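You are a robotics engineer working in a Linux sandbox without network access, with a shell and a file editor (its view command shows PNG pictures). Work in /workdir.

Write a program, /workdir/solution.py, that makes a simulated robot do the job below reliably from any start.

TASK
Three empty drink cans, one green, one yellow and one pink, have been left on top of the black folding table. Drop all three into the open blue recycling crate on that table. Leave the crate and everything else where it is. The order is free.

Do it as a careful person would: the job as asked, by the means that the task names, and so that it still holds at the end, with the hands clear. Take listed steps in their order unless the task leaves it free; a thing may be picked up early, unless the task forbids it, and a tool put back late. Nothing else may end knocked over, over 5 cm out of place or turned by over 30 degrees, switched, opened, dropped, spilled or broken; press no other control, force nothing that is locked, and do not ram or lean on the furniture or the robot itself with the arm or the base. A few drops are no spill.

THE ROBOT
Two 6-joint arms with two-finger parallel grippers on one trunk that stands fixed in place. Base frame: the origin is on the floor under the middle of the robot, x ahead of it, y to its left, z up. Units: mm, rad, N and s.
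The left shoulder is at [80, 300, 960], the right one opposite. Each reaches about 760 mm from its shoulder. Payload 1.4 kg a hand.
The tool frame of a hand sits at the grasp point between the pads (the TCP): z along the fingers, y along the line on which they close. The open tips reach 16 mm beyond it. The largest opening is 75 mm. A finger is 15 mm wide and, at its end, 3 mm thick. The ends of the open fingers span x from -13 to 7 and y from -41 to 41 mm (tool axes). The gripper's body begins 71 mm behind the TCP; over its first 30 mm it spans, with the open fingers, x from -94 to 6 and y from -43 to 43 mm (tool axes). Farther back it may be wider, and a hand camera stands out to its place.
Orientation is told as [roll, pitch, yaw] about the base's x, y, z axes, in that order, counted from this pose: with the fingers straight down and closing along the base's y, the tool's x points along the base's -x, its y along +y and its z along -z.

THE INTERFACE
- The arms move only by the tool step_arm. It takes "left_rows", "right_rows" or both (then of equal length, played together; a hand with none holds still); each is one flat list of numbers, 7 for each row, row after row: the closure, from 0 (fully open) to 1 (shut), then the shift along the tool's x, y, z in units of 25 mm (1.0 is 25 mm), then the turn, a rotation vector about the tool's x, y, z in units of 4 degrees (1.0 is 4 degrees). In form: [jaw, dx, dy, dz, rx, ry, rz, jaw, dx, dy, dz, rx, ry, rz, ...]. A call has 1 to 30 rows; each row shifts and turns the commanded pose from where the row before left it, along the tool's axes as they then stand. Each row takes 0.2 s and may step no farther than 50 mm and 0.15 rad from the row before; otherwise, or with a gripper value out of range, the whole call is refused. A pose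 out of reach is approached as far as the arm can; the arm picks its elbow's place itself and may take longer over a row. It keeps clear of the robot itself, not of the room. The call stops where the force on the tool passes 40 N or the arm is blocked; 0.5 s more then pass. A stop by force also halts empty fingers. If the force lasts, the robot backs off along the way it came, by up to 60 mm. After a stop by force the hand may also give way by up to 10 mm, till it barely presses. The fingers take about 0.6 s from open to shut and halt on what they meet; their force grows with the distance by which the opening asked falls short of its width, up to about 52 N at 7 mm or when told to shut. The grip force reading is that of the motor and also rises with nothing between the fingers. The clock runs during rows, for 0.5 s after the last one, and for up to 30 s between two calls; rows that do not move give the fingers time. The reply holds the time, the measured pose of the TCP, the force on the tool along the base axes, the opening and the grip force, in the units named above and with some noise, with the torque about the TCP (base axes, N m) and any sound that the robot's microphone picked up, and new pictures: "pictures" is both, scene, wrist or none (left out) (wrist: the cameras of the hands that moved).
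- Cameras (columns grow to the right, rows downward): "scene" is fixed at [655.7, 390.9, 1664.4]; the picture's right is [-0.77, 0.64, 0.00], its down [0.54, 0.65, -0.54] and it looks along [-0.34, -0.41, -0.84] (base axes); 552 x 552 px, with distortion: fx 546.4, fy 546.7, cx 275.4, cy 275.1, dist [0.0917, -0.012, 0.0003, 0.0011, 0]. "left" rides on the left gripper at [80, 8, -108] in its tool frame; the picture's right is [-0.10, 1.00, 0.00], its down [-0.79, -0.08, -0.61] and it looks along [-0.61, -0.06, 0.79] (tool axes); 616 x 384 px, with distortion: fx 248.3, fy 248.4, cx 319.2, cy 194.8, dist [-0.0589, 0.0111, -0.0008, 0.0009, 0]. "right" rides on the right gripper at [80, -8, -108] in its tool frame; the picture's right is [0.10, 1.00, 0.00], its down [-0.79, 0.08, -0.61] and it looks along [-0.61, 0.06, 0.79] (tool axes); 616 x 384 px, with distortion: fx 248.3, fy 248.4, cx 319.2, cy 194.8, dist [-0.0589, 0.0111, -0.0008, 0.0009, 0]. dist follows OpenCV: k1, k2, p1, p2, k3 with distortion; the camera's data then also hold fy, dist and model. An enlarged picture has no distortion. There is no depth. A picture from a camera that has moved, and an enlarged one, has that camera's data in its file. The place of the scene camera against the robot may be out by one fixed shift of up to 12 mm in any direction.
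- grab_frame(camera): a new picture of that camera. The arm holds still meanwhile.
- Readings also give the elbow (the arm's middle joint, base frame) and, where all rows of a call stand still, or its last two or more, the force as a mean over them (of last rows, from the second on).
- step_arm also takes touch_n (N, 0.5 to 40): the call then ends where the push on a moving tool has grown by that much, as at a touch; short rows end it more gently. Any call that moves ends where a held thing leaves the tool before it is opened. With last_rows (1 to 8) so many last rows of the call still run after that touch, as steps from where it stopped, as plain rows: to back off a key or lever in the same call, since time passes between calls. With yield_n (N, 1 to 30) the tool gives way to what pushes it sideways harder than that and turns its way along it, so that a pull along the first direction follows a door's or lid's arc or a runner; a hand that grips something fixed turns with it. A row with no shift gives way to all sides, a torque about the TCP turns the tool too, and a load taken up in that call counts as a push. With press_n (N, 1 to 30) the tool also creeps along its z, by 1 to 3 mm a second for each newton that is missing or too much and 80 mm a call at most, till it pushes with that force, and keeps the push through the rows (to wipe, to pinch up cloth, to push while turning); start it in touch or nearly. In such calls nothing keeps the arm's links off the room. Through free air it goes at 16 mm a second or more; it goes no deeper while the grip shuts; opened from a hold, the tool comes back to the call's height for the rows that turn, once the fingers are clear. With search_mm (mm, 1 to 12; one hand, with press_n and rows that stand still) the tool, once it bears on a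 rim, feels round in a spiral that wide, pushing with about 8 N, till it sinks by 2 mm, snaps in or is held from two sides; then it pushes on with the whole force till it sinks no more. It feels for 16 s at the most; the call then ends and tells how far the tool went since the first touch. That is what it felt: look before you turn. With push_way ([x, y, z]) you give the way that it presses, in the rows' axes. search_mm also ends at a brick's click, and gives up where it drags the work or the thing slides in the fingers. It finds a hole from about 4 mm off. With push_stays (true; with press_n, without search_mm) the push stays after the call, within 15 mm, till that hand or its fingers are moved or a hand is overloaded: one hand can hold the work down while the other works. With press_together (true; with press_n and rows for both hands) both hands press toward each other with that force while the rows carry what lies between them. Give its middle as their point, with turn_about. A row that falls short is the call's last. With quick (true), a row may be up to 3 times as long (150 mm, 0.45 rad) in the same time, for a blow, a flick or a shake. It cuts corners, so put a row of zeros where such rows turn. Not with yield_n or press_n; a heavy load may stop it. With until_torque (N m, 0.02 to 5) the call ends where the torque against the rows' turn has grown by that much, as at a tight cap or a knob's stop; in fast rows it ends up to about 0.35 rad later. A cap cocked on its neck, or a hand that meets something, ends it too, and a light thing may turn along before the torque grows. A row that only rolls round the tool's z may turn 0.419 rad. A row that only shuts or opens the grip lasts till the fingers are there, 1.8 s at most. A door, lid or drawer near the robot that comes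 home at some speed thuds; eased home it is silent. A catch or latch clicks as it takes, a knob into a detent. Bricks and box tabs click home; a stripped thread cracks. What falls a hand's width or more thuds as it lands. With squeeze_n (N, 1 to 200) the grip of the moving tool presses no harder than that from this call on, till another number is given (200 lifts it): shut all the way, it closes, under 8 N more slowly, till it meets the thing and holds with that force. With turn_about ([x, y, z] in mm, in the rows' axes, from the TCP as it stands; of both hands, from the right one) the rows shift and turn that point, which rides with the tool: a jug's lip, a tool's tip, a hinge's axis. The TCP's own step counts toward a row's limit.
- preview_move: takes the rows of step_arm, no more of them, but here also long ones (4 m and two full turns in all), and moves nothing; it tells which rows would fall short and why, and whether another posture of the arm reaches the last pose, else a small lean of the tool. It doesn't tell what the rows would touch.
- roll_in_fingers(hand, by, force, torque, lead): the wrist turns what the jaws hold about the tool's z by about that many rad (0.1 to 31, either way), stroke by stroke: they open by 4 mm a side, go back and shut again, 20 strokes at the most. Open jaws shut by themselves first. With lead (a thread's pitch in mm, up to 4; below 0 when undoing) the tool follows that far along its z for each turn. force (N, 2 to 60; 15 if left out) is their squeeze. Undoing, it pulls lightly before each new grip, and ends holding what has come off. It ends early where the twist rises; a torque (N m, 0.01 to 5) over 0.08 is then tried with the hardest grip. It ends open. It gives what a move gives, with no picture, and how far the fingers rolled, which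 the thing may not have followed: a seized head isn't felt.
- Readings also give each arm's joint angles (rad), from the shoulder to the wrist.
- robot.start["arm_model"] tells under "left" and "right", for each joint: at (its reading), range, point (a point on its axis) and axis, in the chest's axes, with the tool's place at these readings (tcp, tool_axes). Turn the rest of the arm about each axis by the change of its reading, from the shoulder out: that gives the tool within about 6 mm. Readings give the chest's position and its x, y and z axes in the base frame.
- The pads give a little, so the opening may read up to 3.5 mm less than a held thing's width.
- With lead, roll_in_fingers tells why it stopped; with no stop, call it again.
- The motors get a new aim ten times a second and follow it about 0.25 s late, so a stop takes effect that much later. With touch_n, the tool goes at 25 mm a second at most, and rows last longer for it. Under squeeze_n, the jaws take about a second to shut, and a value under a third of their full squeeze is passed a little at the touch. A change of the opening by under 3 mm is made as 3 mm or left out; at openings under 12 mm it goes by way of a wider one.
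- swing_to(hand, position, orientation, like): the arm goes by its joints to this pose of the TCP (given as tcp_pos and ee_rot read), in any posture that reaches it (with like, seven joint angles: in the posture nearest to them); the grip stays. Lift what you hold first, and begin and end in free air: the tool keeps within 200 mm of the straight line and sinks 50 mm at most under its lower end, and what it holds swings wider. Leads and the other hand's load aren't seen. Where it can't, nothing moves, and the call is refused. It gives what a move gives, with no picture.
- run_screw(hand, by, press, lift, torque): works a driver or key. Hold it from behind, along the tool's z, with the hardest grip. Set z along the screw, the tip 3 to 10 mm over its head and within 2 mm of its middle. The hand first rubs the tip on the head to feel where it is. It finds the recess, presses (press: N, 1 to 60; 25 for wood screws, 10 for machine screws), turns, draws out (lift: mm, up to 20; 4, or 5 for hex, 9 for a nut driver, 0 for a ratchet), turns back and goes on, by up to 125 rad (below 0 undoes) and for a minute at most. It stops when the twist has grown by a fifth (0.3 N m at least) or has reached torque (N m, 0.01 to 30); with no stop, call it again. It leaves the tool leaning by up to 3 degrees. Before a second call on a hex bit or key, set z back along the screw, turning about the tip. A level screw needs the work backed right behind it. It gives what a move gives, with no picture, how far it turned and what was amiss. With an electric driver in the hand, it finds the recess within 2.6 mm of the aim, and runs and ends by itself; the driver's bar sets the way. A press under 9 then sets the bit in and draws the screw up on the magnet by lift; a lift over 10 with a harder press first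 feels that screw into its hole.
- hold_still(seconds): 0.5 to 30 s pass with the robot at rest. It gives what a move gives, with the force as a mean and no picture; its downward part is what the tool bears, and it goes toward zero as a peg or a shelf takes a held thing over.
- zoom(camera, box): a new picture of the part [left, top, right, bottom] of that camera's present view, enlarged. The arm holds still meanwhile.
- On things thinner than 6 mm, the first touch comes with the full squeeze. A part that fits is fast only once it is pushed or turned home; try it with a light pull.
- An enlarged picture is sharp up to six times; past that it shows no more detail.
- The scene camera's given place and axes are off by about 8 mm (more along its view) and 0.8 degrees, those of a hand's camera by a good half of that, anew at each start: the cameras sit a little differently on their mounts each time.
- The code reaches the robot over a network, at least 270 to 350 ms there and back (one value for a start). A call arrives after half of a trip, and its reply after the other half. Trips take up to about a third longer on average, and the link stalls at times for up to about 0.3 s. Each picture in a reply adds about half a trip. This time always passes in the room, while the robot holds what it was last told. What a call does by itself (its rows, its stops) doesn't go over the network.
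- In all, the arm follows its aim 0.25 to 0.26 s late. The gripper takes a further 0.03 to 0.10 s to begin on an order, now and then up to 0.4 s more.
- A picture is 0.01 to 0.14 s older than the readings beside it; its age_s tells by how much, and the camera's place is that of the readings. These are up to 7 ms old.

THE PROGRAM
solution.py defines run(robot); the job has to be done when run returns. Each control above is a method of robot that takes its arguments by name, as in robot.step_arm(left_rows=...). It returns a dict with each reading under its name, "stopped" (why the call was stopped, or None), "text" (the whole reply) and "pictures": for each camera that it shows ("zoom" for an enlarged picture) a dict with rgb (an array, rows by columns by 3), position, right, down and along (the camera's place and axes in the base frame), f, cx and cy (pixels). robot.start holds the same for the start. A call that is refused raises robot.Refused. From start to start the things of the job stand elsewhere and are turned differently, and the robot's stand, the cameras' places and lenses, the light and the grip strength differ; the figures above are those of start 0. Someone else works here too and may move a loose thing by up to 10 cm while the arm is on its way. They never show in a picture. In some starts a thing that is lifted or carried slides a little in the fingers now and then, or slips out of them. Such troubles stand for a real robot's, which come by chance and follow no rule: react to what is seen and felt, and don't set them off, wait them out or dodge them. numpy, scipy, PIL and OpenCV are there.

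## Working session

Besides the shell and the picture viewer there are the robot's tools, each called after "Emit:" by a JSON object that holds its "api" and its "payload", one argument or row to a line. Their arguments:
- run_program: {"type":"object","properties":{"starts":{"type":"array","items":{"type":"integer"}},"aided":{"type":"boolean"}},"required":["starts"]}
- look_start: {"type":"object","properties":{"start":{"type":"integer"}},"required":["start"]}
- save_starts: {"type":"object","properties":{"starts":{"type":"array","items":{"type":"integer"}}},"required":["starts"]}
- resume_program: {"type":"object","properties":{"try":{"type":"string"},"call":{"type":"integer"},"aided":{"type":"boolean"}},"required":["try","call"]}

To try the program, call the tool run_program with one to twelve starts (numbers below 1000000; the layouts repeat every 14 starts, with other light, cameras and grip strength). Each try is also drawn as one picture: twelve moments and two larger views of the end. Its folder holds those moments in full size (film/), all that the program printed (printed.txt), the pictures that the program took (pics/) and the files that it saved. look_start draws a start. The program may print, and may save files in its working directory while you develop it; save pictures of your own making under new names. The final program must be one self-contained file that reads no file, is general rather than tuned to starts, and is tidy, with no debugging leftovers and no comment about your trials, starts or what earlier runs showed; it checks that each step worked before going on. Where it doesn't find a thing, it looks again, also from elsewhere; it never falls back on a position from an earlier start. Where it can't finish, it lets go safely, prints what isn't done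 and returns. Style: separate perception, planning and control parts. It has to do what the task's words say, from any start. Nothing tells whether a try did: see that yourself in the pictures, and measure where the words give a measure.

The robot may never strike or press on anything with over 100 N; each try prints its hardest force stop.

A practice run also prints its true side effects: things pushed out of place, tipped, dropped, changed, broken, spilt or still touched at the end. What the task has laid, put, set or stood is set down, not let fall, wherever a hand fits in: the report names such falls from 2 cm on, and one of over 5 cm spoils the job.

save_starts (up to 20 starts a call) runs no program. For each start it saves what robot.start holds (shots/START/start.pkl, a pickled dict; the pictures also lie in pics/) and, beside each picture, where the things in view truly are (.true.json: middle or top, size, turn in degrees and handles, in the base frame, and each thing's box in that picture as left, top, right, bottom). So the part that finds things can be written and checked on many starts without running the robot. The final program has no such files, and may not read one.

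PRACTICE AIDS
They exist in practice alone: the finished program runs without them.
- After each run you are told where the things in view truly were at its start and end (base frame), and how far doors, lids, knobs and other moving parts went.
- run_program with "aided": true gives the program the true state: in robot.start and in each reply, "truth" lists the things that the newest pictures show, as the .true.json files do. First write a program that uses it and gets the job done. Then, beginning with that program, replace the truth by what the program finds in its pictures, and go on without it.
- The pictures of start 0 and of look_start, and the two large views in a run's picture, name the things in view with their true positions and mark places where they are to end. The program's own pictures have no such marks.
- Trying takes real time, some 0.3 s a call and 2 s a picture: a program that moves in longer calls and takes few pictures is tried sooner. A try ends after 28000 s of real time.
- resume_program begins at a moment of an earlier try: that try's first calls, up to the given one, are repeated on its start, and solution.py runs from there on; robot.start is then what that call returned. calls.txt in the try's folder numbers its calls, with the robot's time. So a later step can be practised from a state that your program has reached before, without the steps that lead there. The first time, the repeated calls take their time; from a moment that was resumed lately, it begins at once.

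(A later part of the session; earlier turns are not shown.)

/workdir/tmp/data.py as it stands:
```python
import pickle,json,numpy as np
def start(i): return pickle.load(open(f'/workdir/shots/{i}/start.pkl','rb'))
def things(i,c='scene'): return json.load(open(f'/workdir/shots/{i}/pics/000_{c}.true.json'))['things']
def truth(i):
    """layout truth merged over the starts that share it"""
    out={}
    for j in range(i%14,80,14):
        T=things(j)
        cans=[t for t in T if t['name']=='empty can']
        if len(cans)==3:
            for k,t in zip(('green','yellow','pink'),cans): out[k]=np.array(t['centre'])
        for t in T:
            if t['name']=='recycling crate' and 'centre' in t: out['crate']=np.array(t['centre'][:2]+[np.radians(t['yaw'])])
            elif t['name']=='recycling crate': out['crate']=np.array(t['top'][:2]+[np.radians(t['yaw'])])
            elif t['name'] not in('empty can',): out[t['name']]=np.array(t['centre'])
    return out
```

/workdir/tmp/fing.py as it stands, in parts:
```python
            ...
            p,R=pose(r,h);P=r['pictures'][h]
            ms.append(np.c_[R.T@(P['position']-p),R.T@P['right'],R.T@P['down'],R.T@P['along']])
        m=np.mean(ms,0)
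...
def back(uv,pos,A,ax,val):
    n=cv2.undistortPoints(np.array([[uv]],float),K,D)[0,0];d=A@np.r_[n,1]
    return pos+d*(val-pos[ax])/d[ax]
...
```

View /workdir/tmp/a.png

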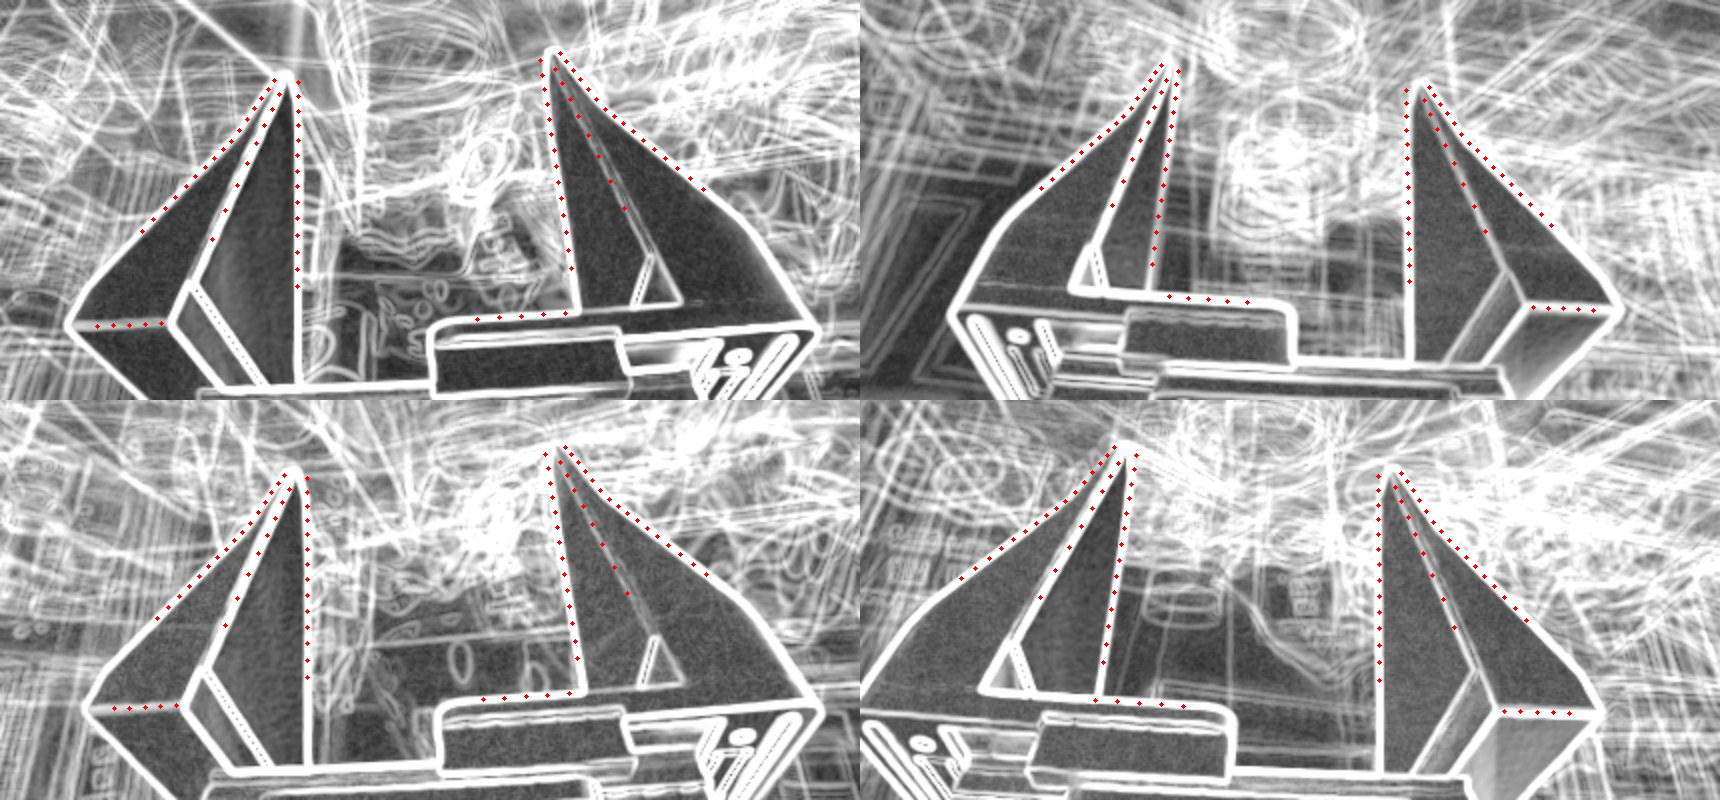

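```bash
mkdir -p /workdir/src; cd /workdir/src; cat > 1_head.py <<'EOF'
"""Put the green, the yellow and the pink drink can into the blue crate.

The hand cameras find the cans and the crate by fitting their known shapes to
the pictures. A can leaves the open fingers only a few millimetres, so each
camera is calibrated against its own fingers and the hand closes in by sight.

Parts: perception (pictures to poses), planning (poses to hand poses),
control (hand poses to robot calls) and the job that ties them together.
Lengths are in mm and angles in rad, in the base frame unless told otherwise.
"""
import itertools
from dataclasses import dataclass

import cv2
import numpy as np
from scipy.spatial.transform import Rotation

HANDS = ("left", "right")
COLOURS = ("green", "yellow", "pink")
UP = np.array([0.0, 0.0, 1.0])

TABLE_Z = 740.0
FLOOR_Z = 744.0                 # the floor of the crate, and that of the tray
WORK_AREA = ((230.0, 850.0), (-620.0, 620.0))
CAN_RADIUS = 33.0
CAN_HALF = 61.0                 # half of the can's height
LID_RADIUS = 28.0
LABEL = (-51.0, 42.0)           # the coloured band, along the axis from the middle
CRATE_HALF = 125.0
CRATE_WALL = 5.0
CRATE_HEIGHT = 100.0
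CRATE_CORNER = 15.0
RIM_Z = TABLE_Z + CRATE_HEIGHT
FULL_OPENING = 75.0


def unit(v):
    return v / np.maximum(np.linalg.norm(v, axis=-1, keepdims=True), 1e-9)


def turn(rotvec):
    return Rotation.from_rotvec(rotvec).as_matrix()


def rotvec(matrix):
    return Rotation.from_matrix(matrix).as_rotvec()


def swing(a, b):
    """The smallest rotation that takes the direction a to the direction b."""
    normal = np.cross(a, b)
    return turn(unit(normal) * np.arctan2(np.linalg.norm(normal), a @ b))


@dataclass
class Pose:
    """A place and three axes (the columns of a rotation matrix)."""
    place: np.ndarray
    axes: np.ndarray

    def __matmul__(self, other):
        return Pose(self.apply(other.place), self.axes @ other.axes)

    def apply(self, points):
        return points @ self.axes.T + self.place

    def local(self, points):
        return (points - self.place) @ self.axes

    def inverse(self):
        return Pose(-self.place @ self.axes, self.axes.T)

    def shifted(self, by):
        return Pose(self.place + by, self.axes)

    def turned(self, matrix, about):
        return Pose(about + matrix @ (self.place - about), matrix @ self.axes)

    @property
    def z(self):
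        return self.axes[:, 2]


EOF
cat > 2_perception.py <<'EOF'
# ------------------------------------------------------------------ perception

# Soft limits (rise from, full from, full to, fall to) of hue, saturation and value.
COLOUR_LIMITS = {
    "green": ((75, 95, 165, 182), (0.18, 0.30, 2, 3), (0.04, 0.08, 2, 3)),
    "yellow": ((30, 37, 62, 72), (0.30, 0.44, 2, 3), (0.09, 0.16, 2, 3)),
    "pink": ((262, 290, 362, 374), (0.10, 0.20, 0.48, 0.60), (0.14, 0.22, 2, 3)),
    "blue": ((203, 211, 229, 238), (0.38, 0.52, 2, 3), (0.05, 0.11, 2, 3)),
}

# Edges of the open gripper in the left tool's frame; the right one is its mirror image.
FINGER_EDGES = (((-9.4, 37.5, 13.5), (-38.8, 37.5, -30.0), 14),
                ((4.9, 40.3, 14.0), (7.9, 43.1, -16.1), 6),
                ((7.9, 43.1, -16.1), (10.3, 53.3, -47.0), 10),
                ((4.5, 37.5, 8.0), (10.5, 37.5, -52.0), 8))
SLIDE_EDGES = (((6.3, -57.0, -62.7), (6.3, -42.0, -62.7), 5),
               ((7.3, 8.0, -65.4), (7.3, 25.0, -65.4), 5))
# Corners of a finger, with y counted from its inner face, and of the gripper's body.
FINGER_HULL = np.array([(5, 0, 17), (5, 3, 17), (-9, 0, 16), (11, 0, -64), (11, 22, -64),
                        (11, 19, -48), (-62, 0, -64)], float)
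BODY_HULL = np.array(list(itertools.product((9, -94), (-62, 62), (-64, -100))), float)


class View:
    """One picture with the pose of its camera (x right, y down, z ahead)."""

    def __init__(self, picture, camera=None, tool=None, opening=FULL_OPENING):
        self.camera = camera or self.given_camera(picture)
        self.tool = tool
        self.focal = np.array([picture["f"], picture.get("fy", picture["f"])])
        self.centre = np.array([picture["cx"], picture["cy"]])
        self.distortion = picture.get("dist", np.zeros(5))
        self.rgb = cv2.GaussianBlur(picture["rgb"].astype(np.float32) / 255, (0, 0), 0.8)
        self.hsv = cv2.cvtColor(self.rgb, cv2.COLOR_RGB2HSV)
        self.clear = np.zeros(self.rgb.shape[:2], np.uint8)
        self.clear[2:-2, 2:-2] = 1
        if tool is not None and opening is not None:
            for side in (1, -1):
                self.hide(tool.apply((FINGER_HULL + [0, opening / 2, 0]) * [1, side, 1]))
            self.hide(tool.apply(BODY_HULL))

    @staticmethod
    def given_camera(picture):
        axes = np.column_stack([picture[k] for k in ("right", "down", "along")])
        return Pose(np.array(picture["position"], float), Rotation.from_matrix(axes).as_matrix())

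    def project(self, points):
        """Pixels of points; what lies behind or far beside the camera lands outside."""
        p = self.camera.local(points)
        depth = np.maximum(p[..., 2], 1e-3)
        x, y = np.clip(p[..., 0] / depth, -2, 2), np.clip(p[..., 1] / depth, -2, 2)
        k1, k2, p1, p2, k3 = self.distortion
        r2 = x * x + y * y
        k = 1 + r2 * (k1 + r2 * (k2 + r2 * k3))
        return self.centre + self.focal * np.stack(
            [x * k + 2 * p1 * x * y + p2 * (r2 + 2 * x * x),
             y * k + p1 * (r2 + 2 * y * y) + 2 * p2 * x * y], -1)

    def hide(self, corners):
        """Marks what lies behind a convex body as not seen."""
        hull = cv2.convexHull(np.round(self.project(corners)).astype(np.int32))
        cv2.fillConvexPoly(self.clear, hull, 0)
        cv2.polylines(self.clear, [hull], True, 0, 3)

    def colour(self, name):
        """How well each pixel fits a colour, from 0 to 1."""
        hue, saturation, value = cv2.split(self.hsv)
        channels = (np.where(hue < 20, hue + 360, hue), saturation, value)
        fits = [np.interp(c, limits, (0, 1, 1, 0)) for c, limits in zip(channels, COLOUR_LIMITS[name])]
        return np.prod(fits, 0).astype(np.float32)

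    def nearest(self, image, pixels):
        columns = np.clip(pixels[..., 0] + 0.5, 0, image.shape[1] - 1).astype(int)
        rows = np.clip(pixels[..., 1] + 0.5, 0, image.shape[0] - 1).astype(int)
        return image[rows, columns]

    def mean(self, image, points, doubt):
        """Mean of an image at sets of points; a point that isn't seen counts as `doubt` of a zero."""
        pixels = self.project(points)
        seen = self.nearest(self.clear, pixels)
        total = (self.nearest(image, pixels) * seen).sum(-1)
        return total / (seen.sum(-1) * (1 - doubt) + doubt * seen.shape[-1])


def sample(image, pixels):
    return cv2.remap(image, pixels.astype(np.float32), None, cv2.INTER_LINEAR,
                     borderMode=cv2.BORDER_REPLICATE)


def edge_normals(view, points, along, outward):
    """Pixels of edge points and the edges' normals in the picture."""
    pixels = view.project(points)
    normals = unit(view.project(points + along) - pixels)[:, ::-1] * [1, -1]
    side = ((view.project(points + outward) - pixels) * normals).sum(1)
    return pixels, normals * np.where(side < 0, -1, 1)[:, None]


def fit_edges(view, pose, outline, strength, prior, spread, reaches):
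    """Moves a rigid outline onto the edges of a picture.

    outline(pose) gives points, the edge's direction and the outward direction;
    strength(pixels, normals) tells how strong an edge is, with 1 for a clear one.
    `spread` is how far the pose may lie from `prior` (three shifts, three turns).
    Returns the pose and the share of the outline that lies on edges.
    """
    for reach in reaches:
        points, along, outward = outline(pose)
        pixels, normals = edge_normals(view, points, along, outward)
        seen = view.nearest(view.clear, pixels) > 0
        if seen.sum() < 12:
            return pose, 0.0
        points, pixels, normals = points[seen], pixels[seen], normals[seen]
        steps = np.arange(-reach, reach + 0.01, 0.25)
        probes = pixels[:, None] + steps[:, None] * normals[:, None]
        profile = strength(probes, normals[:, None]) * view.nearest(view.clear, probes)
        best = (profile * (1 - 0.5 * (steps / reach) ** 2)).argmax(1)
        peak = profile[np.arange(len(best)), best]
        crest = np.maximum(profile - 0.7 * peak[:, None], 0) * (abs(steps - steps[best, None]) < 2)
        offsets = crest @ steps / (crest.sum(1) + 1e-9)
        found = np.clip(peak * 2 - 0.2, 0, 1)

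        slope = np.stack([((view.project(points + e) - pixels) * normals).sum(1) for e in np.eye(3)], 1)
        jacobian = np.hstack([slope, np.cross(points - pose.place, slope)])
        drift = np.r_[pose.place - prior.place, rotvec(pose.axes @ prior.axes.T)]
        stiffness = 1 / np.square(spread)
        change = np.zeros(6)
        for tolerance in (reach, reach / 2, reach / 3, reach / 4):
            weights = found / (1 + ((offsets - jacobian @ change) / tolerance) ** 2) ** 2 * 2 / reach
            change = np.linalg.solve(jacobian.T @ (jacobian * weights[:, None]) + np.diag(stiffness),
                                     jacobian.T @ (weights * offsets) - stiffness * drift)
        pose = Pose(pose.place + change[:3], turn(change[3:]) @ pose.axes)
    on_edge = found * (abs(offsets - jacobian @ change) < 1.0)
    return pose, on_edge.sum() / (seen.sum() + 0.3 * (~seen).sum())


def colour_edges(view, inside):
    """An edge strength for the outline of a thing whose colour is `inside`."""
    tint = inside - inside.mean()
    tint /= max(tint @ tint, 1e-4)

    def strength(pixels, normals):
        fall = sample(view.rgb, pixels - normals) - sample(view.rgb, pixels + normals)
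        return 1.5 * np.clip(fall @ tint, 0, 1) + np.linalg.norm(fall, axis=-1) / np.linalg.norm(inside)
    return strength


class HandCamera:
    """A hand's camera, whose mount is measured from where the open fingers show.

    The gripper's edges stay put from picture to picture while the background
    changes, so they stand out in the mean of all pictures' gradients.
    """

    def __init__(self, hand):
        mirror = np.array([1, 1 if hand == "left" else -1, 1])
        edges = [(np.multiply(a, (1, s, 1)), np.multiply(b, (1, s, 1)), n)
                 for a, b, n in FINGER_EDGES for s in (1, -1)] + list(SLIDE_EDGES)
        self.points = mirror * np.vstack([np.linspace(a, b, 2 * n + 1)[1::2] for a, b, n in edges])
        self.along = mirror * np.vstack([[unit(np.subtract(b, a))] * n for a, b, n in edges])
        self.gradients = []
        self.given = self.mount = None

    def view(self, picture, tool, opening):
        if self.given is None:
            self.given = self.mount = tool.inverse() @ View.given_camera(picture)
        if opening > FULL_OPENING - 1 and len(self.gradients) < 8:
            self.calibrate(View(picture, self.given))
        return View(picture, tool @ self.mount, tool, opening)

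    def calibrate(self, view):
        image = np.sqrt(view.rgb * 255 + 4)
        gx, gy = cv2.Sobel(image, -1, 1, 0) / 8, cv2.Sobel(image, -1, 0, 1) / 8
        tensor = np.stack([(gx * gx).sum(2), (gx * gy).sum(2), (gy * gy).sum(2)], -1)
        self.gradients.append(tensor / (np.sqrt(tensor[..., :1] + tensor[..., 2:]) + 0.1) ** 1.3)
        tensor = np.mean(self.gradients, 0)

        def across(values, normals):
            nx, ny = normals[..., 0], normals[..., 1]
            return 3 * (values[..., 0] * nx * nx + 2 * values[..., 1] * nx * ny + values[..., 2] * ny * ny)

        def outline(pose):
            return pose.apply(self.points), self.along @ pose.axes.T, np.zeros_like(self.points)

        still = Pose(np.zeros(3), np.eye(3))
        normals = edge_normals(view, *outline(still))[1]
        shifts = np.array(list(itertools.product(np.arange(-16.5, 17, 1.5), repeat=3)))
        values = view.nearest(cv2.GaussianBlur(tensor, (0, 0), 1.2), view.project(self.points + shifts[:, None]))
        scores = np.sqrt(np.maximum(across(values, normals), 0)).mean(1)
        pose, self.support = fit_edges(view, still.shifted(shifts[scores.argmax()]), outline,
                            lambda pixels, normals: across(sample(tensor, pixels), normals),
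                            still, [5, 5, 5, 0.006, 0.006, 0.006], (4, 3, 2, 2))
        self.mount = pose.inverse() @ self.given


@dataclass
class Sighting:
    """A thing's pose as one view shows it, and how well the shape fitted (0 to 1)."""
    pose: Pose
    quality: float
    view: View


def can_surface(eye, middles, axes, spots):
    """Points of cans as seen from `eye`, for spots (side, height, radius).

    A side of 0 faces the eye, 1 and -1 are the can's outline, 2 is its back.
    """
    towards = eye - middles
    towards -= axes * (towards * axes).sum(-1, keepdims=True)
    limb = np.arccos(CAN_RADIUS / np.maximum(np.linalg.norm(towards, axis=-1, keepdims=True), CAN_RADIUS + 5))
    front = unit(towards)[..., None, :]
    side, height, radius = np.transpose(spots)
    angle = np.where(abs(side) <= 1, side * limb, side * np.pi / 2)[..., None]
    radial = np.cos(angle) * front + np.sin(angle) * np.cross(axes[..., None, :], front)
    return middles[..., None, :] + height[:, None] * axes[..., None, :] + radius[:, None] * radial, radial


def spots(sides, heights, radius):
    return [(side, height, radius) for side in sides for height in heights]


ON_LABEL = spots(np.linspace(-0.7, 0.7, 5), np.linspace(LABEL[0] + 6, LABEL[1] - 6, 6), CAN_RADIUS)
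OFF_LABEL = (spots((-1, 1), np.linspace(*LABEL, 6)[1:-1], CAN_RADIUS + 7)
             + spots((-0.5, 0, 0.5), (LABEL[0] - 9, CAN_HALF - 2), CAN_RADIUS))
ON_LID = spots((-1.5, -0.5, 0.5, 1.5), (CAN_HALF,), 0.65 * LID_RADIUS) + [(0, CAN_HALF, 0)]


def can_outline(eye, pose):
    """The four edges of the label and the part of the lid's rim that stands against the background."""
    axis = pose.z
    lid_in_view = (eye - pose.place) @ axis > CAN_HALF
    arc = np.linspace(-0.75, 0.75, 11)
    parts = []
    points, radial = can_surface(eye, pose.place, axis, spots((-1, 1), np.linspace(*LABEL, 20)[1:-1], CAN_RADIUS))
    parts.append((points, np.broadcast_to(axis, points.shape), radial))
    rim = (arc * 1.3 + 2 if lid_in_view else arc, CAN_HALF, LID_RADIUS, 1)
    for sides, height, radius, sign in ((arc, LABEL[0], CAN_RADIUS, -1), (arc, LABEL[1], CAN_RADIUS, 1), rim):
        points, radial = can_surface(eye, pose.place, axis, spots(sides, (height,), radius))
        parts.append((points, np.cross(axis, radial), np.broadcast_to(sign * axis, points.shape)))
    return [np.vstack(part) for part in zip(*parts)]


def can_likeness(view, colour, middles, axes):
    """How well the colours in a picture fit cans at these poses."""
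    eye = view.camera.place
    on = view.mean(colour, can_surface(eye, middles, axes, ON_LABEL)[0], 0.35)
    off = view.mean(colour, can_surface(eye, middles, axes, OFF_LABEL)[0], 0.1)
    lid = can_surface(eye, middles, axes, ON_LID)[0]
    silver = np.interp(view.hsv[..., 1], (0.2, 0.35), (1, 0)) * np.interp(view.hsv[..., 2], (0.15, 0.3), (0, 1))
    facing = np.interp((unit(eye - lid[..., -1, :]) * axes).sum(-1), (0.05, 0.25), (0, 1))
    return (on - 1.3 * off) * (1 - 0.5 * facing * (1 - view.mean(silver, lid, 0.3))) * (0.9 + 0.1 * facing)


def refine_can(view, colour, guess, spread):
    """Fits a can that lies near `guess`: first by its colour, then by its edges."""
    middle, axis = guess.place, guess.z
    dice = np.random.default_rng(0)
    for size in (1.0, 0.6, 0.3):
        middles = middle + size * dice.normal(size=(300, 3)) * np.minimum(spread[:3], 8)
        axes = unit(axis + size * dice.normal(size=(300, 3)) * np.minimum(spread[3:], 0.1).mean() * 0.7)
        best = np.argsort(can_likeness(view, colour, middles, axes))[-15:]
        middle, axis = middles[best].mean(0), unit(axes[best].mean(0))
    pixels = view.project(can_surface(view.camera.place, middle, axis, ON_LABEL)[0])
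    weights = view.nearest(colour, pixels) ** 2 + 1e-6
    strength = colour_edges(view, np.average(view.nearest(view.rgb, pixels), 0, weights))
    reach = np.clip(6 * view.focal[0] / np.linalg.norm(middle - view.camera.place), 3, 7)
    pose, support = fit_edges(view, Pose(middle, swing(guess.z, axis) @ guess.axes),
                              lambda pose: can_outline(view.camera.place, pose), strength,
                              guess, spread, (reach, reach, 3, 3, 2, 2))
    likeness = can_likeness(view, colour, pose.place, pose.z)
    s = Sighting(pose, float(support * np.clip(likeness / 0.6, 0, 1)), view)
    s.parts = (support, likeness)
    return s


def grid(step, near=None, radius=None):
    """Places (x, y) all over the work area, or round a place."""
    places = np.array(list(itertools.product(*(np.arange(*span, step) for span in WORK_AREA))))
    return places if near is None else places[np.linalg.norm(places - near[:2], axis=1) < radius]


def find_can(view, name, near=None, radius=None):
    """The likeliest standing or lying can of a colour in a view, or None."""
    colour = view.colour(name) * view.clear
    nearby = cv2.blur(colour, (21, 21))
    places = grid(9, near, radius)
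    lean = 0.07 if view.tool else 0.015
    guesses = []
    for height, axes, spread in (
            (CAN_HALF, [UP], [50, 50, 200 * lean + 8, lean, lean, 0.05]),
            (CAN_RADIUS, [(np.cos(a), np.sin(a), 0) for a in np.arange(24) * np.pi / 12],
             [50, 50, 200 * lean + 8, lean + 0.03, lean + 0.03, 0.5])):
        middles = np.c_[places, np.full(len(places), (TABLE_Z + FLOOR_Z) / 2 + height)]
        hints = view.nearest(nearby, view.project(middles + UP * (CAN_RADIUS - height)))
        middles = middles[hints > 0.12]
        middles, axes = np.repeat(middles, len(axes), 0), np.tile(axes, (len(middles), 1))
        scores = can_likeness(view, colour, middles, axes)
        for _ in range(3):
            if len(scores) and scores.max() > 0.15:
                best = scores.argmax()
                guesses.append((Pose(middles[best], swing(UP, axes[best])), np.array(spread)))
                scores[np.linalg.norm(middles - middles[best], axis=1) < 50] = 0
    sightings = [refine_can(view, colour, *guess) for guess in guesses]
    view.all = sightings
    return max(sightings, key=lambda s: s.quality, default=None)


def crate_ring(count):
    """Points round the crate's plan, with their outward normals."""
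    flat = CRATE_HALF - CRATE_CORNER
    points = [(CRATE_HALF, y, 0) for y in np.linspace(-flat, flat, count)]
    points.append((flat + CRATE_CORNER * 0.5 ** 0.5, flat + CRATE_CORNER * 0.5 ** 0.5, 0))
    normals = [(1, 0, 0)] * count + [(0.5 ** 0.5, 0.5 ** 0.5, 0)]
    quarters = [turn(UP * k * np.pi / 2).T for k in range(4)]
    return np.vstack([points @ q for q in quarters]), np.vstack([normals @ q for q in quarters])


def crate_outline(eye, pose, count=16):
    """The crate's silhouette: the foot of the walls that face the eye, the rim of the others."""
    ring, normals = crate_ring(count)
    eye = pose.local(eye)
    facing = ((eye - ring) * normals).sum(1) > 0
    lift = np.where(facing, -1, 1)[:, None] * UP
    parts = [(ring + lift * CRATE_HEIGHT / 2, np.cross(UP, normals), normals + lift)]
    for k in np.flatnonzero(facing != np.roll(facing, 1)):
        corner = (CRATE_HALF - CRATE_CORNER) * np.sign(ring[k])
        sight = unit((corner - eye) * [1, 1, 0])
        outward = np.cross(UP, sight)
        outward *= np.sign(outward @ normals[k] + outward @ normals[k - 1])
        points = corner + CRATE_CORNER * outward + np.linspace(-0.4, 0.4, count // 2)[:, None] * UP * CRATE_HEIGHT
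        parts.append((points, np.broadcast_to(UP, points.shape), np.broadcast_to(outward, points.shape)))
    points, along, outward = (np.vstack(part) for part in zip(*parts))
    return pose.apply(points), along @ pose.axes.T, outward @ pose.axes.T


def find_crate(view, near=None, radius=None):
    """The crate in a view (its middle and its axes), or None."""
    blue = view.colour("blue") * view.clear
    if blue.sum() < 500:
        return None
    eye = view.camera.place
    ring, normals = crate_ring(4)
    middles = np.pad(grid(14, near, radius), ((0, 0), (0, 1))) + UP * (TABLE_Z + CRATE_HEIGHT / 2)
    guesses = []
    for yaw in np.arange(9) * np.pi / 18:
        axes = turn(UP * yaw)
        points, outward = middles[:, None] + ring @ axes.T, normals @ axes.T
        lift = np.where(((eye - points) * outward).sum(-1) > 0, -1, 1)[..., None] * UP
        points += lift * CRATE_HEIGHT / 2
        margin = 12 * (outward + lift)
        scores = view.mean(blue, points - margin, 0.5) - view.mean(blue, points + margin, 0.1)
        guesses.append((scores.max(), Pose(middles[scores.argmax()], axes)))
    strength = colour_edges(view, view.rgb[blue > 0.5].mean(0))
    lean = 0.07 if view.tool else 0.015
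    sightings = []
    for _, guess in sorted(guesses, key=lambda g: -g[0])[:3]:
        pose, support = fit_edges(view, guess, lambda pose: crate_outline(eye, pose), strength, guess,
                                  [80, 80, 200 * lean + 8, lean, lean, 0.5], (14, 14, 10, 8, 6, 4, 3, 2, 2))
        sightings.append(Sighting(pose, float(support), view))
    return max(sightings, key=lambda s: s.quality)


EOF
cd ../tmp; cat > ev.py <<'EOF'
import pickle,glob,sys,time,numpy as np,cv2
src=''.join(open(f).read() for f in sorted(glob.glob('/workdir/src/[12]_*.py')))
exec(compile(src,'src','exec'))
R0=np.diag([-1.,1,-1])
def tool_of(r,h): return Pose(np.array(r[h+'_tcp_pos']),Rotation.from_euler('xyz',r[h+'_ee_rot']).as_matrix()@R0)
from data import truth as layout
def views(d):
    i=int(d.split('start')[1]);T=layout(i)
    cams={h:HandCamera(h) for h in HANDS}
    for tag,h,p,R,r in pickle.load(open(d+'/log.pkl','rb')):
        T=dict(T)
        for t in r['truth']:
            if t['name']=='empty can':
                c=np.array(t['centre']);k=min(COLOURS,key=lambda k:np.linalg.norm(T[k]-c));T[k]=c
        for c,P in r['pictures'].items():
            v=View(P) if c=='scene' else cams[c].view(P,tool_of(r,c),r[c+'_opening'])
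            v.cam=cams.get(c)
            yield tag,c,v,T,r
def draw(v,outs,scale=1):
    im=(np.clip(v.rgb,0,1)**0.75*255).astype(np.uint8)[...,::-1].copy()
    im[v.clear==0]=im[v.clear==0]*0.7+np.array([40,0,40])
    im=cv2.resize(im,None,fx=scale,fy=scale,interpolation=cv2.INTER_CUBIC)
    for pts,col in outs:
        for p in v.project(pts): cv2.circle(im,(int((p[0]+.5)*scale*8-4),int((p[1]+.5)*scale*8-4)),8,col,-1,cv2.LINE_AA,3)
    return im
def sheet(ims,out,cols):
    h=max(i.shape[0] for i in ims);w=max(i.shape[1] for i in ims)
    W=np.zeros((h*((len(ims)+cols-1)//cols),w*cols,3),np.uint8)
    for j,i in enumerate(ims): W[h*(j//cols):h*(j//cols)+i.shape[0],w*(j%cols):w*(j%cols)+i.shape[1]]=i
    cv2.imwrite(out,W)
np.set_printoptions(precision=1,suppress=True,linewidth=200)
EOF
cat > t1.py <<'EOF'
from ev import *
ims=[]
for d in sys.argv[1:]:
    for tag,c,v,T,r in views(d):
        t0=time.time();outs=[]
        s=find_crate(v);line=f'{tag:10s}{c:6s}'
        if v.cam: line+=f' mount {v.cam.mount.place-v.cam.given.place} {v.cam.support:.2f}'
        if s:
            tp=Pose(np.r_[T['crate'][:2],790],turn(UP*T['crate'][2]))
            tp=min((Pose(tp.place,turn(UP*k*np.pi/2)@tp.axes) for k in range(4)),key=lambda p:np.linalg.norm(rotvec(p.axes@s.pose.axes.T)))
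            E=tp@s.pose.inverse()
            line+=f' crate q{s.quality:.2f} d{s.pose.place-tp.place} rot{np.degrees(rotvec(E.axes))}'
            if v.tool: line+=f' toolrot{np.degrees(rotvec(E.axes))@v.tool.axes} tcp{E.apply(v.tool.place)-v.tool.place}'
            outs.append((crate_outline(v.camera.place,s.pose)[0],(0,255,255)))
        print(line)
        for k in COLOURS:
            if c=='scene' or tag in('survey',) or k in tag:
                s=find_can(v,k)
                if s:
                    outs.append((can_outline(v.camera.place,s.pose)[0],(0,0,255)))
                    print(f'        {k:7s} q{s.quality:.2f} {np.array(s.parts)*10} d{s.pose.place-T[k]} lean{np.degrees(rotvec(swing(s.pose.z,UP)))} others',np.array(sorted(o.quality for o in v.all)[::-1][1:])*10)
        if c!='scene' and tag!='start': ims.append(draw(v,outs))
sheet(ims[:12],'a.png',3)
EOF
time python3 t1.py ../runs/006_start1
```

```text
start     scene  crate q0.99 d[-15.9   8.9 -18.6] rot[-0.7 -0.6  0.3]
        green   q0.59 [6.8 5.3] d[-17.2  19.5  -8.9] lean[-0.1 -0.3  0. ] others [3.3 1.3]
        yellow  q0.67 [6.7 8.4] d[-17.   15.9  -9. ] lean[ 0.2 -0.7  0. ] others [2.9 1.6 1.4 0.8]
        pink    q0.37 [6.9 3.2] d[-11.8  13.1  -1.1] lean[ 0.3 -1.   0. ] others [0.4]
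start     right  mount [ 7.2  0.1 -0.7] 0.91 crate q0.72 d[30.   3.2 16.7] rot[-1.3  3.7  2.5] toolrot[ 1.3  3.7 -2.5] tcp[-4.9 -7.5  2.7]
start     left   mount [ 0.7 -0.3  1.8] 0.94 crate q0.76 d[  1.4 -34.7   3. ] rot[2.9 1.  2.8] toolrot[-2.9  1.  -2.8] tcp[-1.1 11.2  4.8]
survey    left   mount [ 0.6 -0.3  1.8] 0.96 crate q0.80 d[  7.6 -17.2  11. ] rot[0.2 2.5 2.7] toolrot[-0.6  2.5 -2.6] tcp[-5.8  7.8 -2.4]
        green   q0.76 [7.6 7.6] d[ -8.1 -40.9  -2.1] lean[1.5 2.5 0. ] others [7.5 3.8 3.8 0.8]
        yellow  q0.82 [8.2 9. ] d[-9.5 -9.7 20.1] lean[5.4 3.9 0. ] others [4.1 3.1 3.1 1.7 1.4]
        pink    q0.57 [6.6 5.1] d[14.9 -7.6 24. ] lean[ 0.2 -2.8  0. ] others [1.  0.9 0.9 0.4]
survey    scene  crate q0.98 d[-15.8   9.  -18.4] rot[-0.7 -0.6  0.3]
        green   q0.57 [6.8 5. ] d[-17.1  19.7  -8.9] lean[-0.1 -0.2  0. ] others [3.1 1.3]
        yellow  q0.69 [6.9 8.4] d[-16.9  16.   -8.7] lean[ 0.2 -0.7  0. ] others [3.3 2.2 1.8 1.4]
        pink    q0.04 [1.5 1.5] d[ 16.6  33.5 -27.8] lean[ 52.4 -73.1   0. ] others []
survey    right  mount [ 7.3  0.1 -0.6] 0.98 crate q0.73 d[44.3 -4.3 24.6] rot[-0.4  4.3  3.2] toolrot[-1.4  4.3 -2.9] tcp[-5.1 -4.7 -7.2]
        green   q0.86 [8.6 8.7] d[21.1  0.4 16. ] lean[-0.3  5.4  0. ] others [1.2 0.9]
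        yellow  q0.83 [8.3 7.6] d[25.5 -2.1 23.5] lean[-1.5  5.9  0. ] others [3.1 2.9 1.9 1.7 1.5]
        pink    q0.79 [8.2 5.8] d[49.9 -9.4 32.6] lean[-6.2  6.   0. ] others [4.4 4.1 1.7 1.5 0.9]
pink 170  left   mount [ 0.6 -0.4  1.8] 0.96 crate q0.76 d[  2.1 -17.6  11.8] rot[-0.2  2.5  2.9] toolrot[-0.7  2.4 -2.9] tcp[-5.9  8.3 -4.3]
        pink    q0.46 [8.1 3.4] d[ 6.4 -7.3 18.5] lean[0.8 5.1 0. ] others [2.  1.4 1.  0.4 0.3]
pink 80   left   mount [ 0.7 -0.4  1.8] 0.99 crate q0.60 d[ -3.7 -13.2  11.2] rot[-1.1  2.4  3.1] toolrot[-0.   2.2 -3.4] tcp[-3.7  6.9 -8.9]
        pink    q0.64 [8.5 4.5] d[ 4.6 -4.5 13.9] lean[0.8 5.3 0. ] others [1.8 1.3 1.1 1.  0.5]
pink 55   left   mount [ 0.6 -0.4  1.8] 1.00 crate q0.64 d[ -4.7 -12.2  11.9] rot[-1.5  2.6  2.9] toolrot[ 0.5  2.3 -3.5] tcp[ -2.3   7.1 -11.1]
        pink    q0.20 [3.4 3.6] d[ 73.2 -10.1 -33.5] lean[86.1  9.8  0. ] others [1.2 0.8 0.3 0.2 0. ]
crate far left   mount [ 0.7 -0.4  1.8] 0.99 crate q0.81 d[  7.6 -20.   11.3] rot[1.  1.8 3. ] toolrot[-1.2  2.1 -2.7] tcp[-6.   9.1 -5.3]
crate     scene  crate q0.72 d[-15.7   9.  -16.9] rot[-0.4 -0.7  0.3]
        green   q0.54 [6.4 5. ] d[-16.6  21.4  -7.1] lean[-0.2 -0.3  0. ] others [3.2 1.5]
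        yellow  q0.65 [6.5 8.9] d[-18.4  11.4 -14. ] lean[ 0.5 -0.6  0. ] others [3.6 1.4 1.4 0.7]
        pink    q0.43 [7.7 3.3] d[-12.   12.9  -1.7] lean[ 0.2 -1.1  0. ] others [0.4]
crate     left   mount [ 0.6 -0.4  1.8] 1.00 crate q0.83 d[  6.9 -14.    7.5] rot[1.  2.5 2.9] toolrot[-0.9  2.7 -2.8] tcp[-1.2  7.8 -4.2]
green 170 right  mount [ 7.3  0.1 -0.6] 0.99 crate q0.67 d[ 39.6 -10.1  25.5] rot[0.1 3.9 3.3] toolrot[-1.4  3.9 -2.9] tcp[ -7.6  -1.4 -12.9]
        green   q0.80 [8.  8.3] d[16.7 -4.9 18. ] lean[-0.1  6.2  0. ] others [2.6]
green 80  right  mount [ 7.3  0.2 -0.6] 1.00 crate q0.49 d[201.3 122.2 -14.7] rot[-4.3  1.3 -5.4] toolrot[6.2 1.1 3. ] tcp[-240.1  -77.4   56.1]
        green   q0.64 [6.4 8.5] d[15.3 -1.6  8.4] lean[-1.1  4.6  0. ] others [2.3 1.2]
green 55  right  mount [ 7.3  0.1 -0.5] 0.98 crate q0.43 d[111.3  33.9   7.6] rot[-4.4  1.8 -6.6] toolrot[6.8 1.6 4.1] tcp[-150.2    4.9   28.7]
        green   q0.59 [5.9 9.3] d[14.8 -1.2  7.9] lean[-1.   4.4  0. ] others [2.3 2.2 0. ]
yellow 170right  mount [ 7.3  0.1 -0.5] 1.00 crate q0.69 d[29.   5.7 30.7] rot[-0.4  4.2  3.1] toolrot[-1.9  4.2 -2.5] tcp[ -1.8 -12.8 -17. ]
        yellow  q0.84 [8.4 8. ] d[10.9  7.2 25.3] lean[-2.8  6.8  0. ] others [2.9 2.8 2.6 1.  0.2]
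yellow 80 right  mount [ 7.3  0.1 -0.6] 0.98 crate q0.65 d[24.9 12.1 24.2] rot[-1.5  4.7  2.8] toolrot[-1.   4.9 -2.6] tcp[ -3.2 -15.1  -7.3]
        yellow  q0.82 [8.2 8.9] d[ 6.5  8.3 19.5] lean[-3.2  7.1  0. ] others [4.7 2.5 2.5 2.1 1.7]
yellow 55 right  mount [ 7.3  0.1 -0.6] 0.99 crate q0.59 d[22.3  5.3 24.1] rot[-2.2  4.9  2.7] toolrot[-0.5  5.3 -2.8] tcp[-2.5 -7.1 -4.8]
        yellow  q0.82 [8.2 9. ] d[ 6.3  8.3 18.4] lean[-3.1  7.   0. ] others [4.6 2.8 2.3 2.  1. ]
crate far right  mount [ 7.3  0.1 -0.6] 0.99 crate q0.51 d[31.5 23.  15.5] rot[-7.9  3.1  1.6] toolrot[ 3.1  7.3 -3.2] tcp[-17.3   1.9   6.5]
crate     scene  crate q0.88 d[-15.8   9.  -17.6] rot[-0.6 -0.7  0.3]
        yellow  q0.17 [2.8 3.6] d[197.3 -55.4 -29.9] lean[-89.1  12.7   0. ] others [1.5 0.8]
        pink    q0.04 [1.6 1.4] d[ 15.4  33.1 -29.1] lean[ 53.4 -72.4   0. ] others []
crate     right  mount [ 7.3  0.1 -0.6] 0.99 crate q0.61 d[12.9 46.4 12.2] rot[0.4 2.4 2.6] toolrot[-2.8  1.6 -1.6] tcp[ -1.4 -50.2 -10.6]
real	0m11.683s
user	0m9.730s
sys	0m0.600s
```

View /workdir/tmp/a.png

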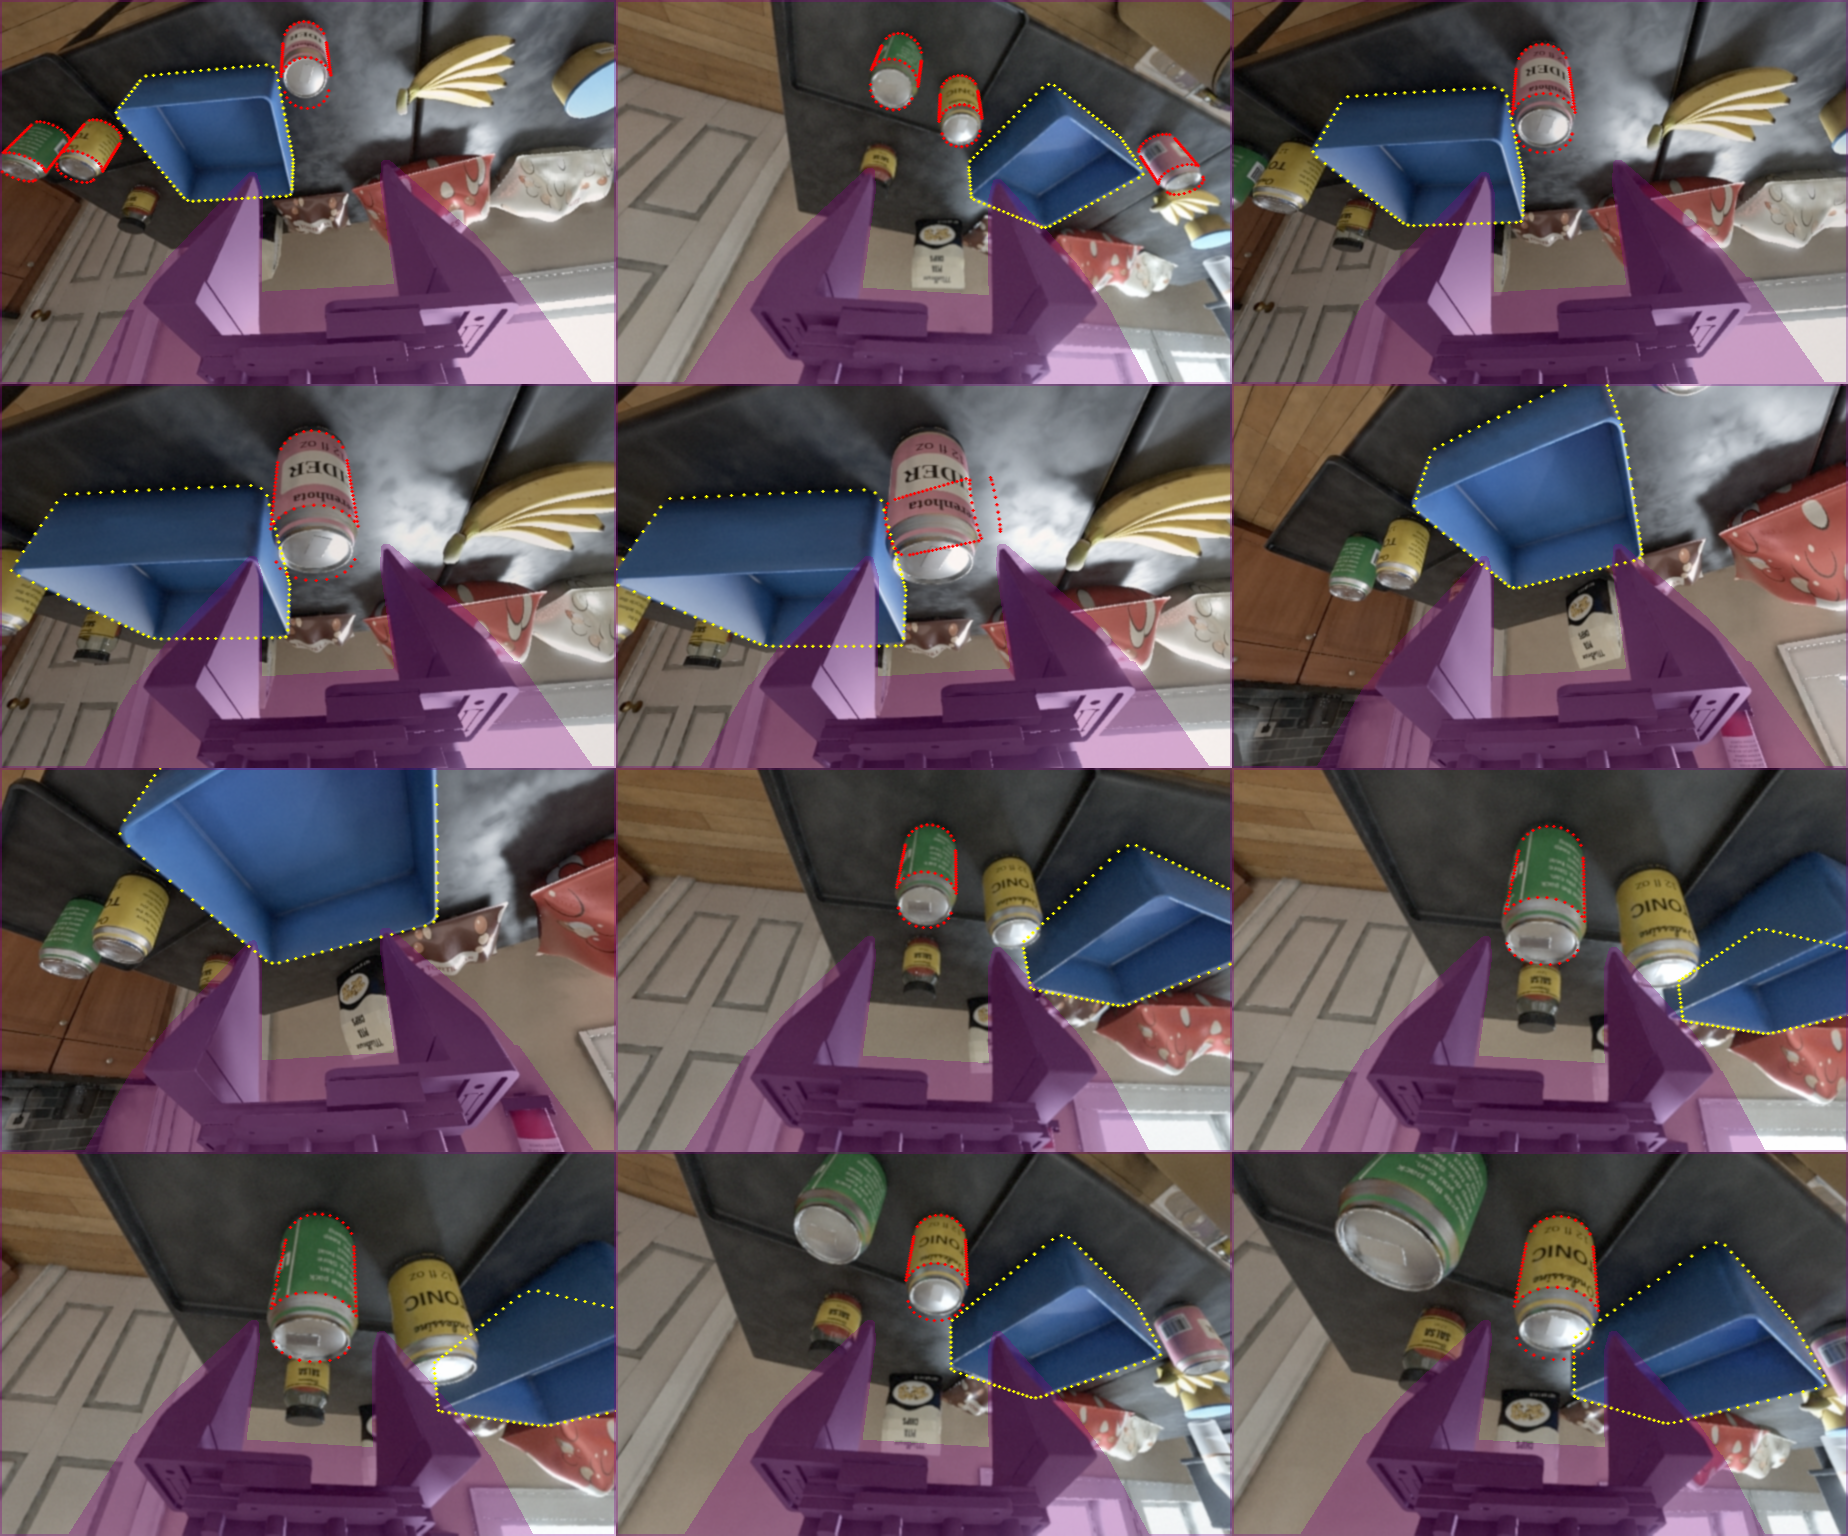

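```bash
cd /workdir/tmp; ls ../src . ; cat > t2.py <<'EOF'
from ev import *
# shape of the can, with the vertical taken from the crate
rows=[];ims=[];cr=[]
for d in sorted(glob.glob('../runs/006_*')):
    E={}
    for tag,c,v,T,r in views(d):
        if c=='scene': continue
        if tag in('survey','crate far'):
            s=find_crate(v);tp=turn(UP*T['crate'][2])
            tp=min((turn(UP*k*np.pi/2)@tp for k in range(4)),key=lambda p:np.linalg.norm(rotvec(p@s.pose.axes.T)))
            e=v.tool.axes.T@tp@s.pose.axes.T@v.tool.axes
            if tag=='survey': E[c]=e
            print(d[-8:],tag,c,f'{s.quality:.2f}',np.degrees(rotvec(e)),(v.tool.axes@e@v.tool.axes.T)@(s.pose.place-v.tool.place)+v.tool.place-np.r_[T['crate'][:2],790])
            if tag=='crate far' and len(cr)<4 and s.quality>.7: cr.append(draw(v,[(crate_outline(v.camera.place,s.pose)[0],(0,255,255))],2)[:440,150:1100])
        k=tag.split()[0]
        if k in COLOURS and tag.endswith('80'):
            W=v.tool.axes@E[c]@v.tool.axes.T
            v.camera=v.camera.turned(W,v.tool.place)
            s=find_can(v,k,T[k],40)
            if s and s.quality>.5 and s.pose.z[2]>.9: rows.append((v,k,s.pose))
pickle.dump([(dict(v.__dict__,cam=None,all=None,tool=None,camera=(v.camera.place,v.camera.axes)),k,p.place) for v,k,p in rows],open('canviews.pkl','wb'))
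sheet(cr,'a.png',2)
EOF
python3 t2.py
```

```text
.:
a.png
b.png
data.py
ev.py
fing.py
fing2.py
fit.pkl
g_left.png
g_right.png
h.png
kin.py
m0.png
m1.png
m2.png
m3.png
mont.py
pink_left.png
pink_scene.png
sets.pkl
stats.py
t1.py

../src:
1_head.py
2_perception.py
6_start1 survey left 0.80 [-0.6  2.5 -2.6] [ 5.8 -7.8  2.4]
6_start1 survey right 0.73 [-1.4  4.3 -2.9] [5.1 4.7 7.2]
6_start1 crate far left 0.81 [-1.2  2.1 -2.7] [ 6.  -9.1  5.3]
6_start1 crate far right 0.51 [ 3.1  7.3 -3.2] [17.3 -1.9 -6.5]
_start10 survey left 0.76 [ 1.1 -1.  -1.2] [ 5.6 -7.4 -1.5]
_start10 survey right 0.78 [ 0.8 -1.4 -0.4] [ 4.1  3.7 -5. ]
_start10 crate far left 0.82 [ 0.7 -0.5 -1.1] [ 5.2 -0.6 -0.9]
_start10 crate far right 0.63 [-1.4 -1.  -0. ] [ -1.7  20.2 -10.6]
_start12 survey left 0.71 [-1.3  1.9  1.6] [  1.4 -11.3   4.3]
_start12 survey right 0.50 [3.9 3.9 2.7] [ 41.7 -12.  -31.4]
_start12 crate far left 0.75 [-2.   1.7  2. ] [-5.3 -9.4  3.5]
_start12 crate far right 0.66 [-4.1  5.   2.4] [ 24.2  80.9 -19.9]
_start13 survey left 0.80 [0.2 0.3 1.5] [ 8.5 -7.   2.4]
_start13 survey right 0.76 [-0.9 -0.3  2.3] [-1.  11.7  0.6]
_start13 crate far left 0.82 [-0.3  0.8  1.7] [ 1.8 -5.2  1.8]
_start13 crate far right 0.65 [ 0.5 -0.7  2.2] [ 6.2  0.4 -1.4]
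6_start2 survey left 0.78 [-0.8 -4.8 -6.6] [ 6.8 -2.5 -7. ]
6_start2 survey right 0.66 [-0.4 -2.1  0.1] [  0.8   1.8 -11.7]
6_start2 crate far left 0.79 [-0.1 -4.  -5.9] [ 1.7  5.8 -8.3]
6_start2 crate far right 0.82 [-1.4 -1.8  0.2] [ -1.6  -2.2 -10.4]
_start27 survey left 0.79 [0.1 0.5 1. ] [ 7.8 -8.3  3.5]
_start27 survey right 0.73 [-0.7 -0.6  2.2] [-3.2 12.  -3.4]
_start27 crate far left 0.84 [-0.5  1.1  1.4] [ 1.9 -5.   2.1]
_start27 crate far right 0.73 [ 0.2 -0.8  2.1] [ 2.7  0.1 -2.2]
_start34 survey left 0.74 [-1.7 -0.2 -1.2] [ 3.7 -5.6 -0.4]
_start34 survey right 0.67 [-0.8  0.9  1.5] [-4.7  2.1 -5.4]
_start34 crate far left 0.78 [-1.7 -0.1 -0.9] [-0.9  0.3  0.3]
_start34 crate far right 0.68 [-1.2 -1.   1.3] [4.6 8.5 0.1]
6_start4 survey left 0.70 [ 0.7  1.5 -1.1] [ 6.2 -4.3 -2.3]
6_start4 survey right 0.67 [-0.5  3.9 -1.3] [ 6.  -2.9 -5.7]
6_start4 crate far left 0.81 [ 0.7  1.8 -1.2] [ 1.4 -5.7  1.2]
6_start4 crate far right 0.76 [ 0.7  2.4 -3. ] [ 52.7  38.8 -14.3]
_start47 survey left 0.64 [ 2.  -2.2  2.5] [ 2.6 -5.6 -3.7]
_start47 survey right 0.59 [-4.5  5.9 -2. ] [-29.8  88.7 -24.7]
_start47 crate far left 0.68 [ 0.5 -1.6  2.5] [ 5.2  5.4 -3.7]
_start47 crate far right 0.79 [ 1.7  0.8 -0.5] [0.1 9.9 2.7]
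6_start5 survey left 0.71 [ 1.7 -3.1  2.3] [ 8.1 -3.  -2.9]
6_start5 survey right 0.66 [-2.6  5.8 -1.5] [-26.2  73.2 -28.8]
6_start5 crate far left 0.74 [ 1.1 -2.1  2.9] [ 1.5  2.  -3.6]
6_start5 crate far right 0.73 [ 2.1 -0.6 -0.6] [ 6.2 11.3  7.3]
6_start7 survey left 0.74 [-0.7  1.2  0.6] [ 2.5 -6.6 -1.5]
6_start7 survey right 0.68 [-1.4  3.  -1.8] [-1.6 11.7  5.2]
6_start7 crate far left 0.75 [-0.9  1.   0.6] [-1.3 -4.6  2.1]
6_start7 crate far right 0.75 [-0.3  3.5 -2.2] [-4.9  4.1 -0.7]
6_start8 survey left 0.65 [-0.1  0.8 -1.2] [ 8.8 -8.6  0.4]
6_start8 survey right 0.74 [-1.1  2.2  1.2] [ 5.3 15.7 -6.8]
6_start8 crate far left 0.81 [-1.   2.  -0.4] [ 3.5 -3.2  3.1]
6_start8 crate far right 0.82 [0.4 1.8 0.8] [2.2 2.8 4.7]
```

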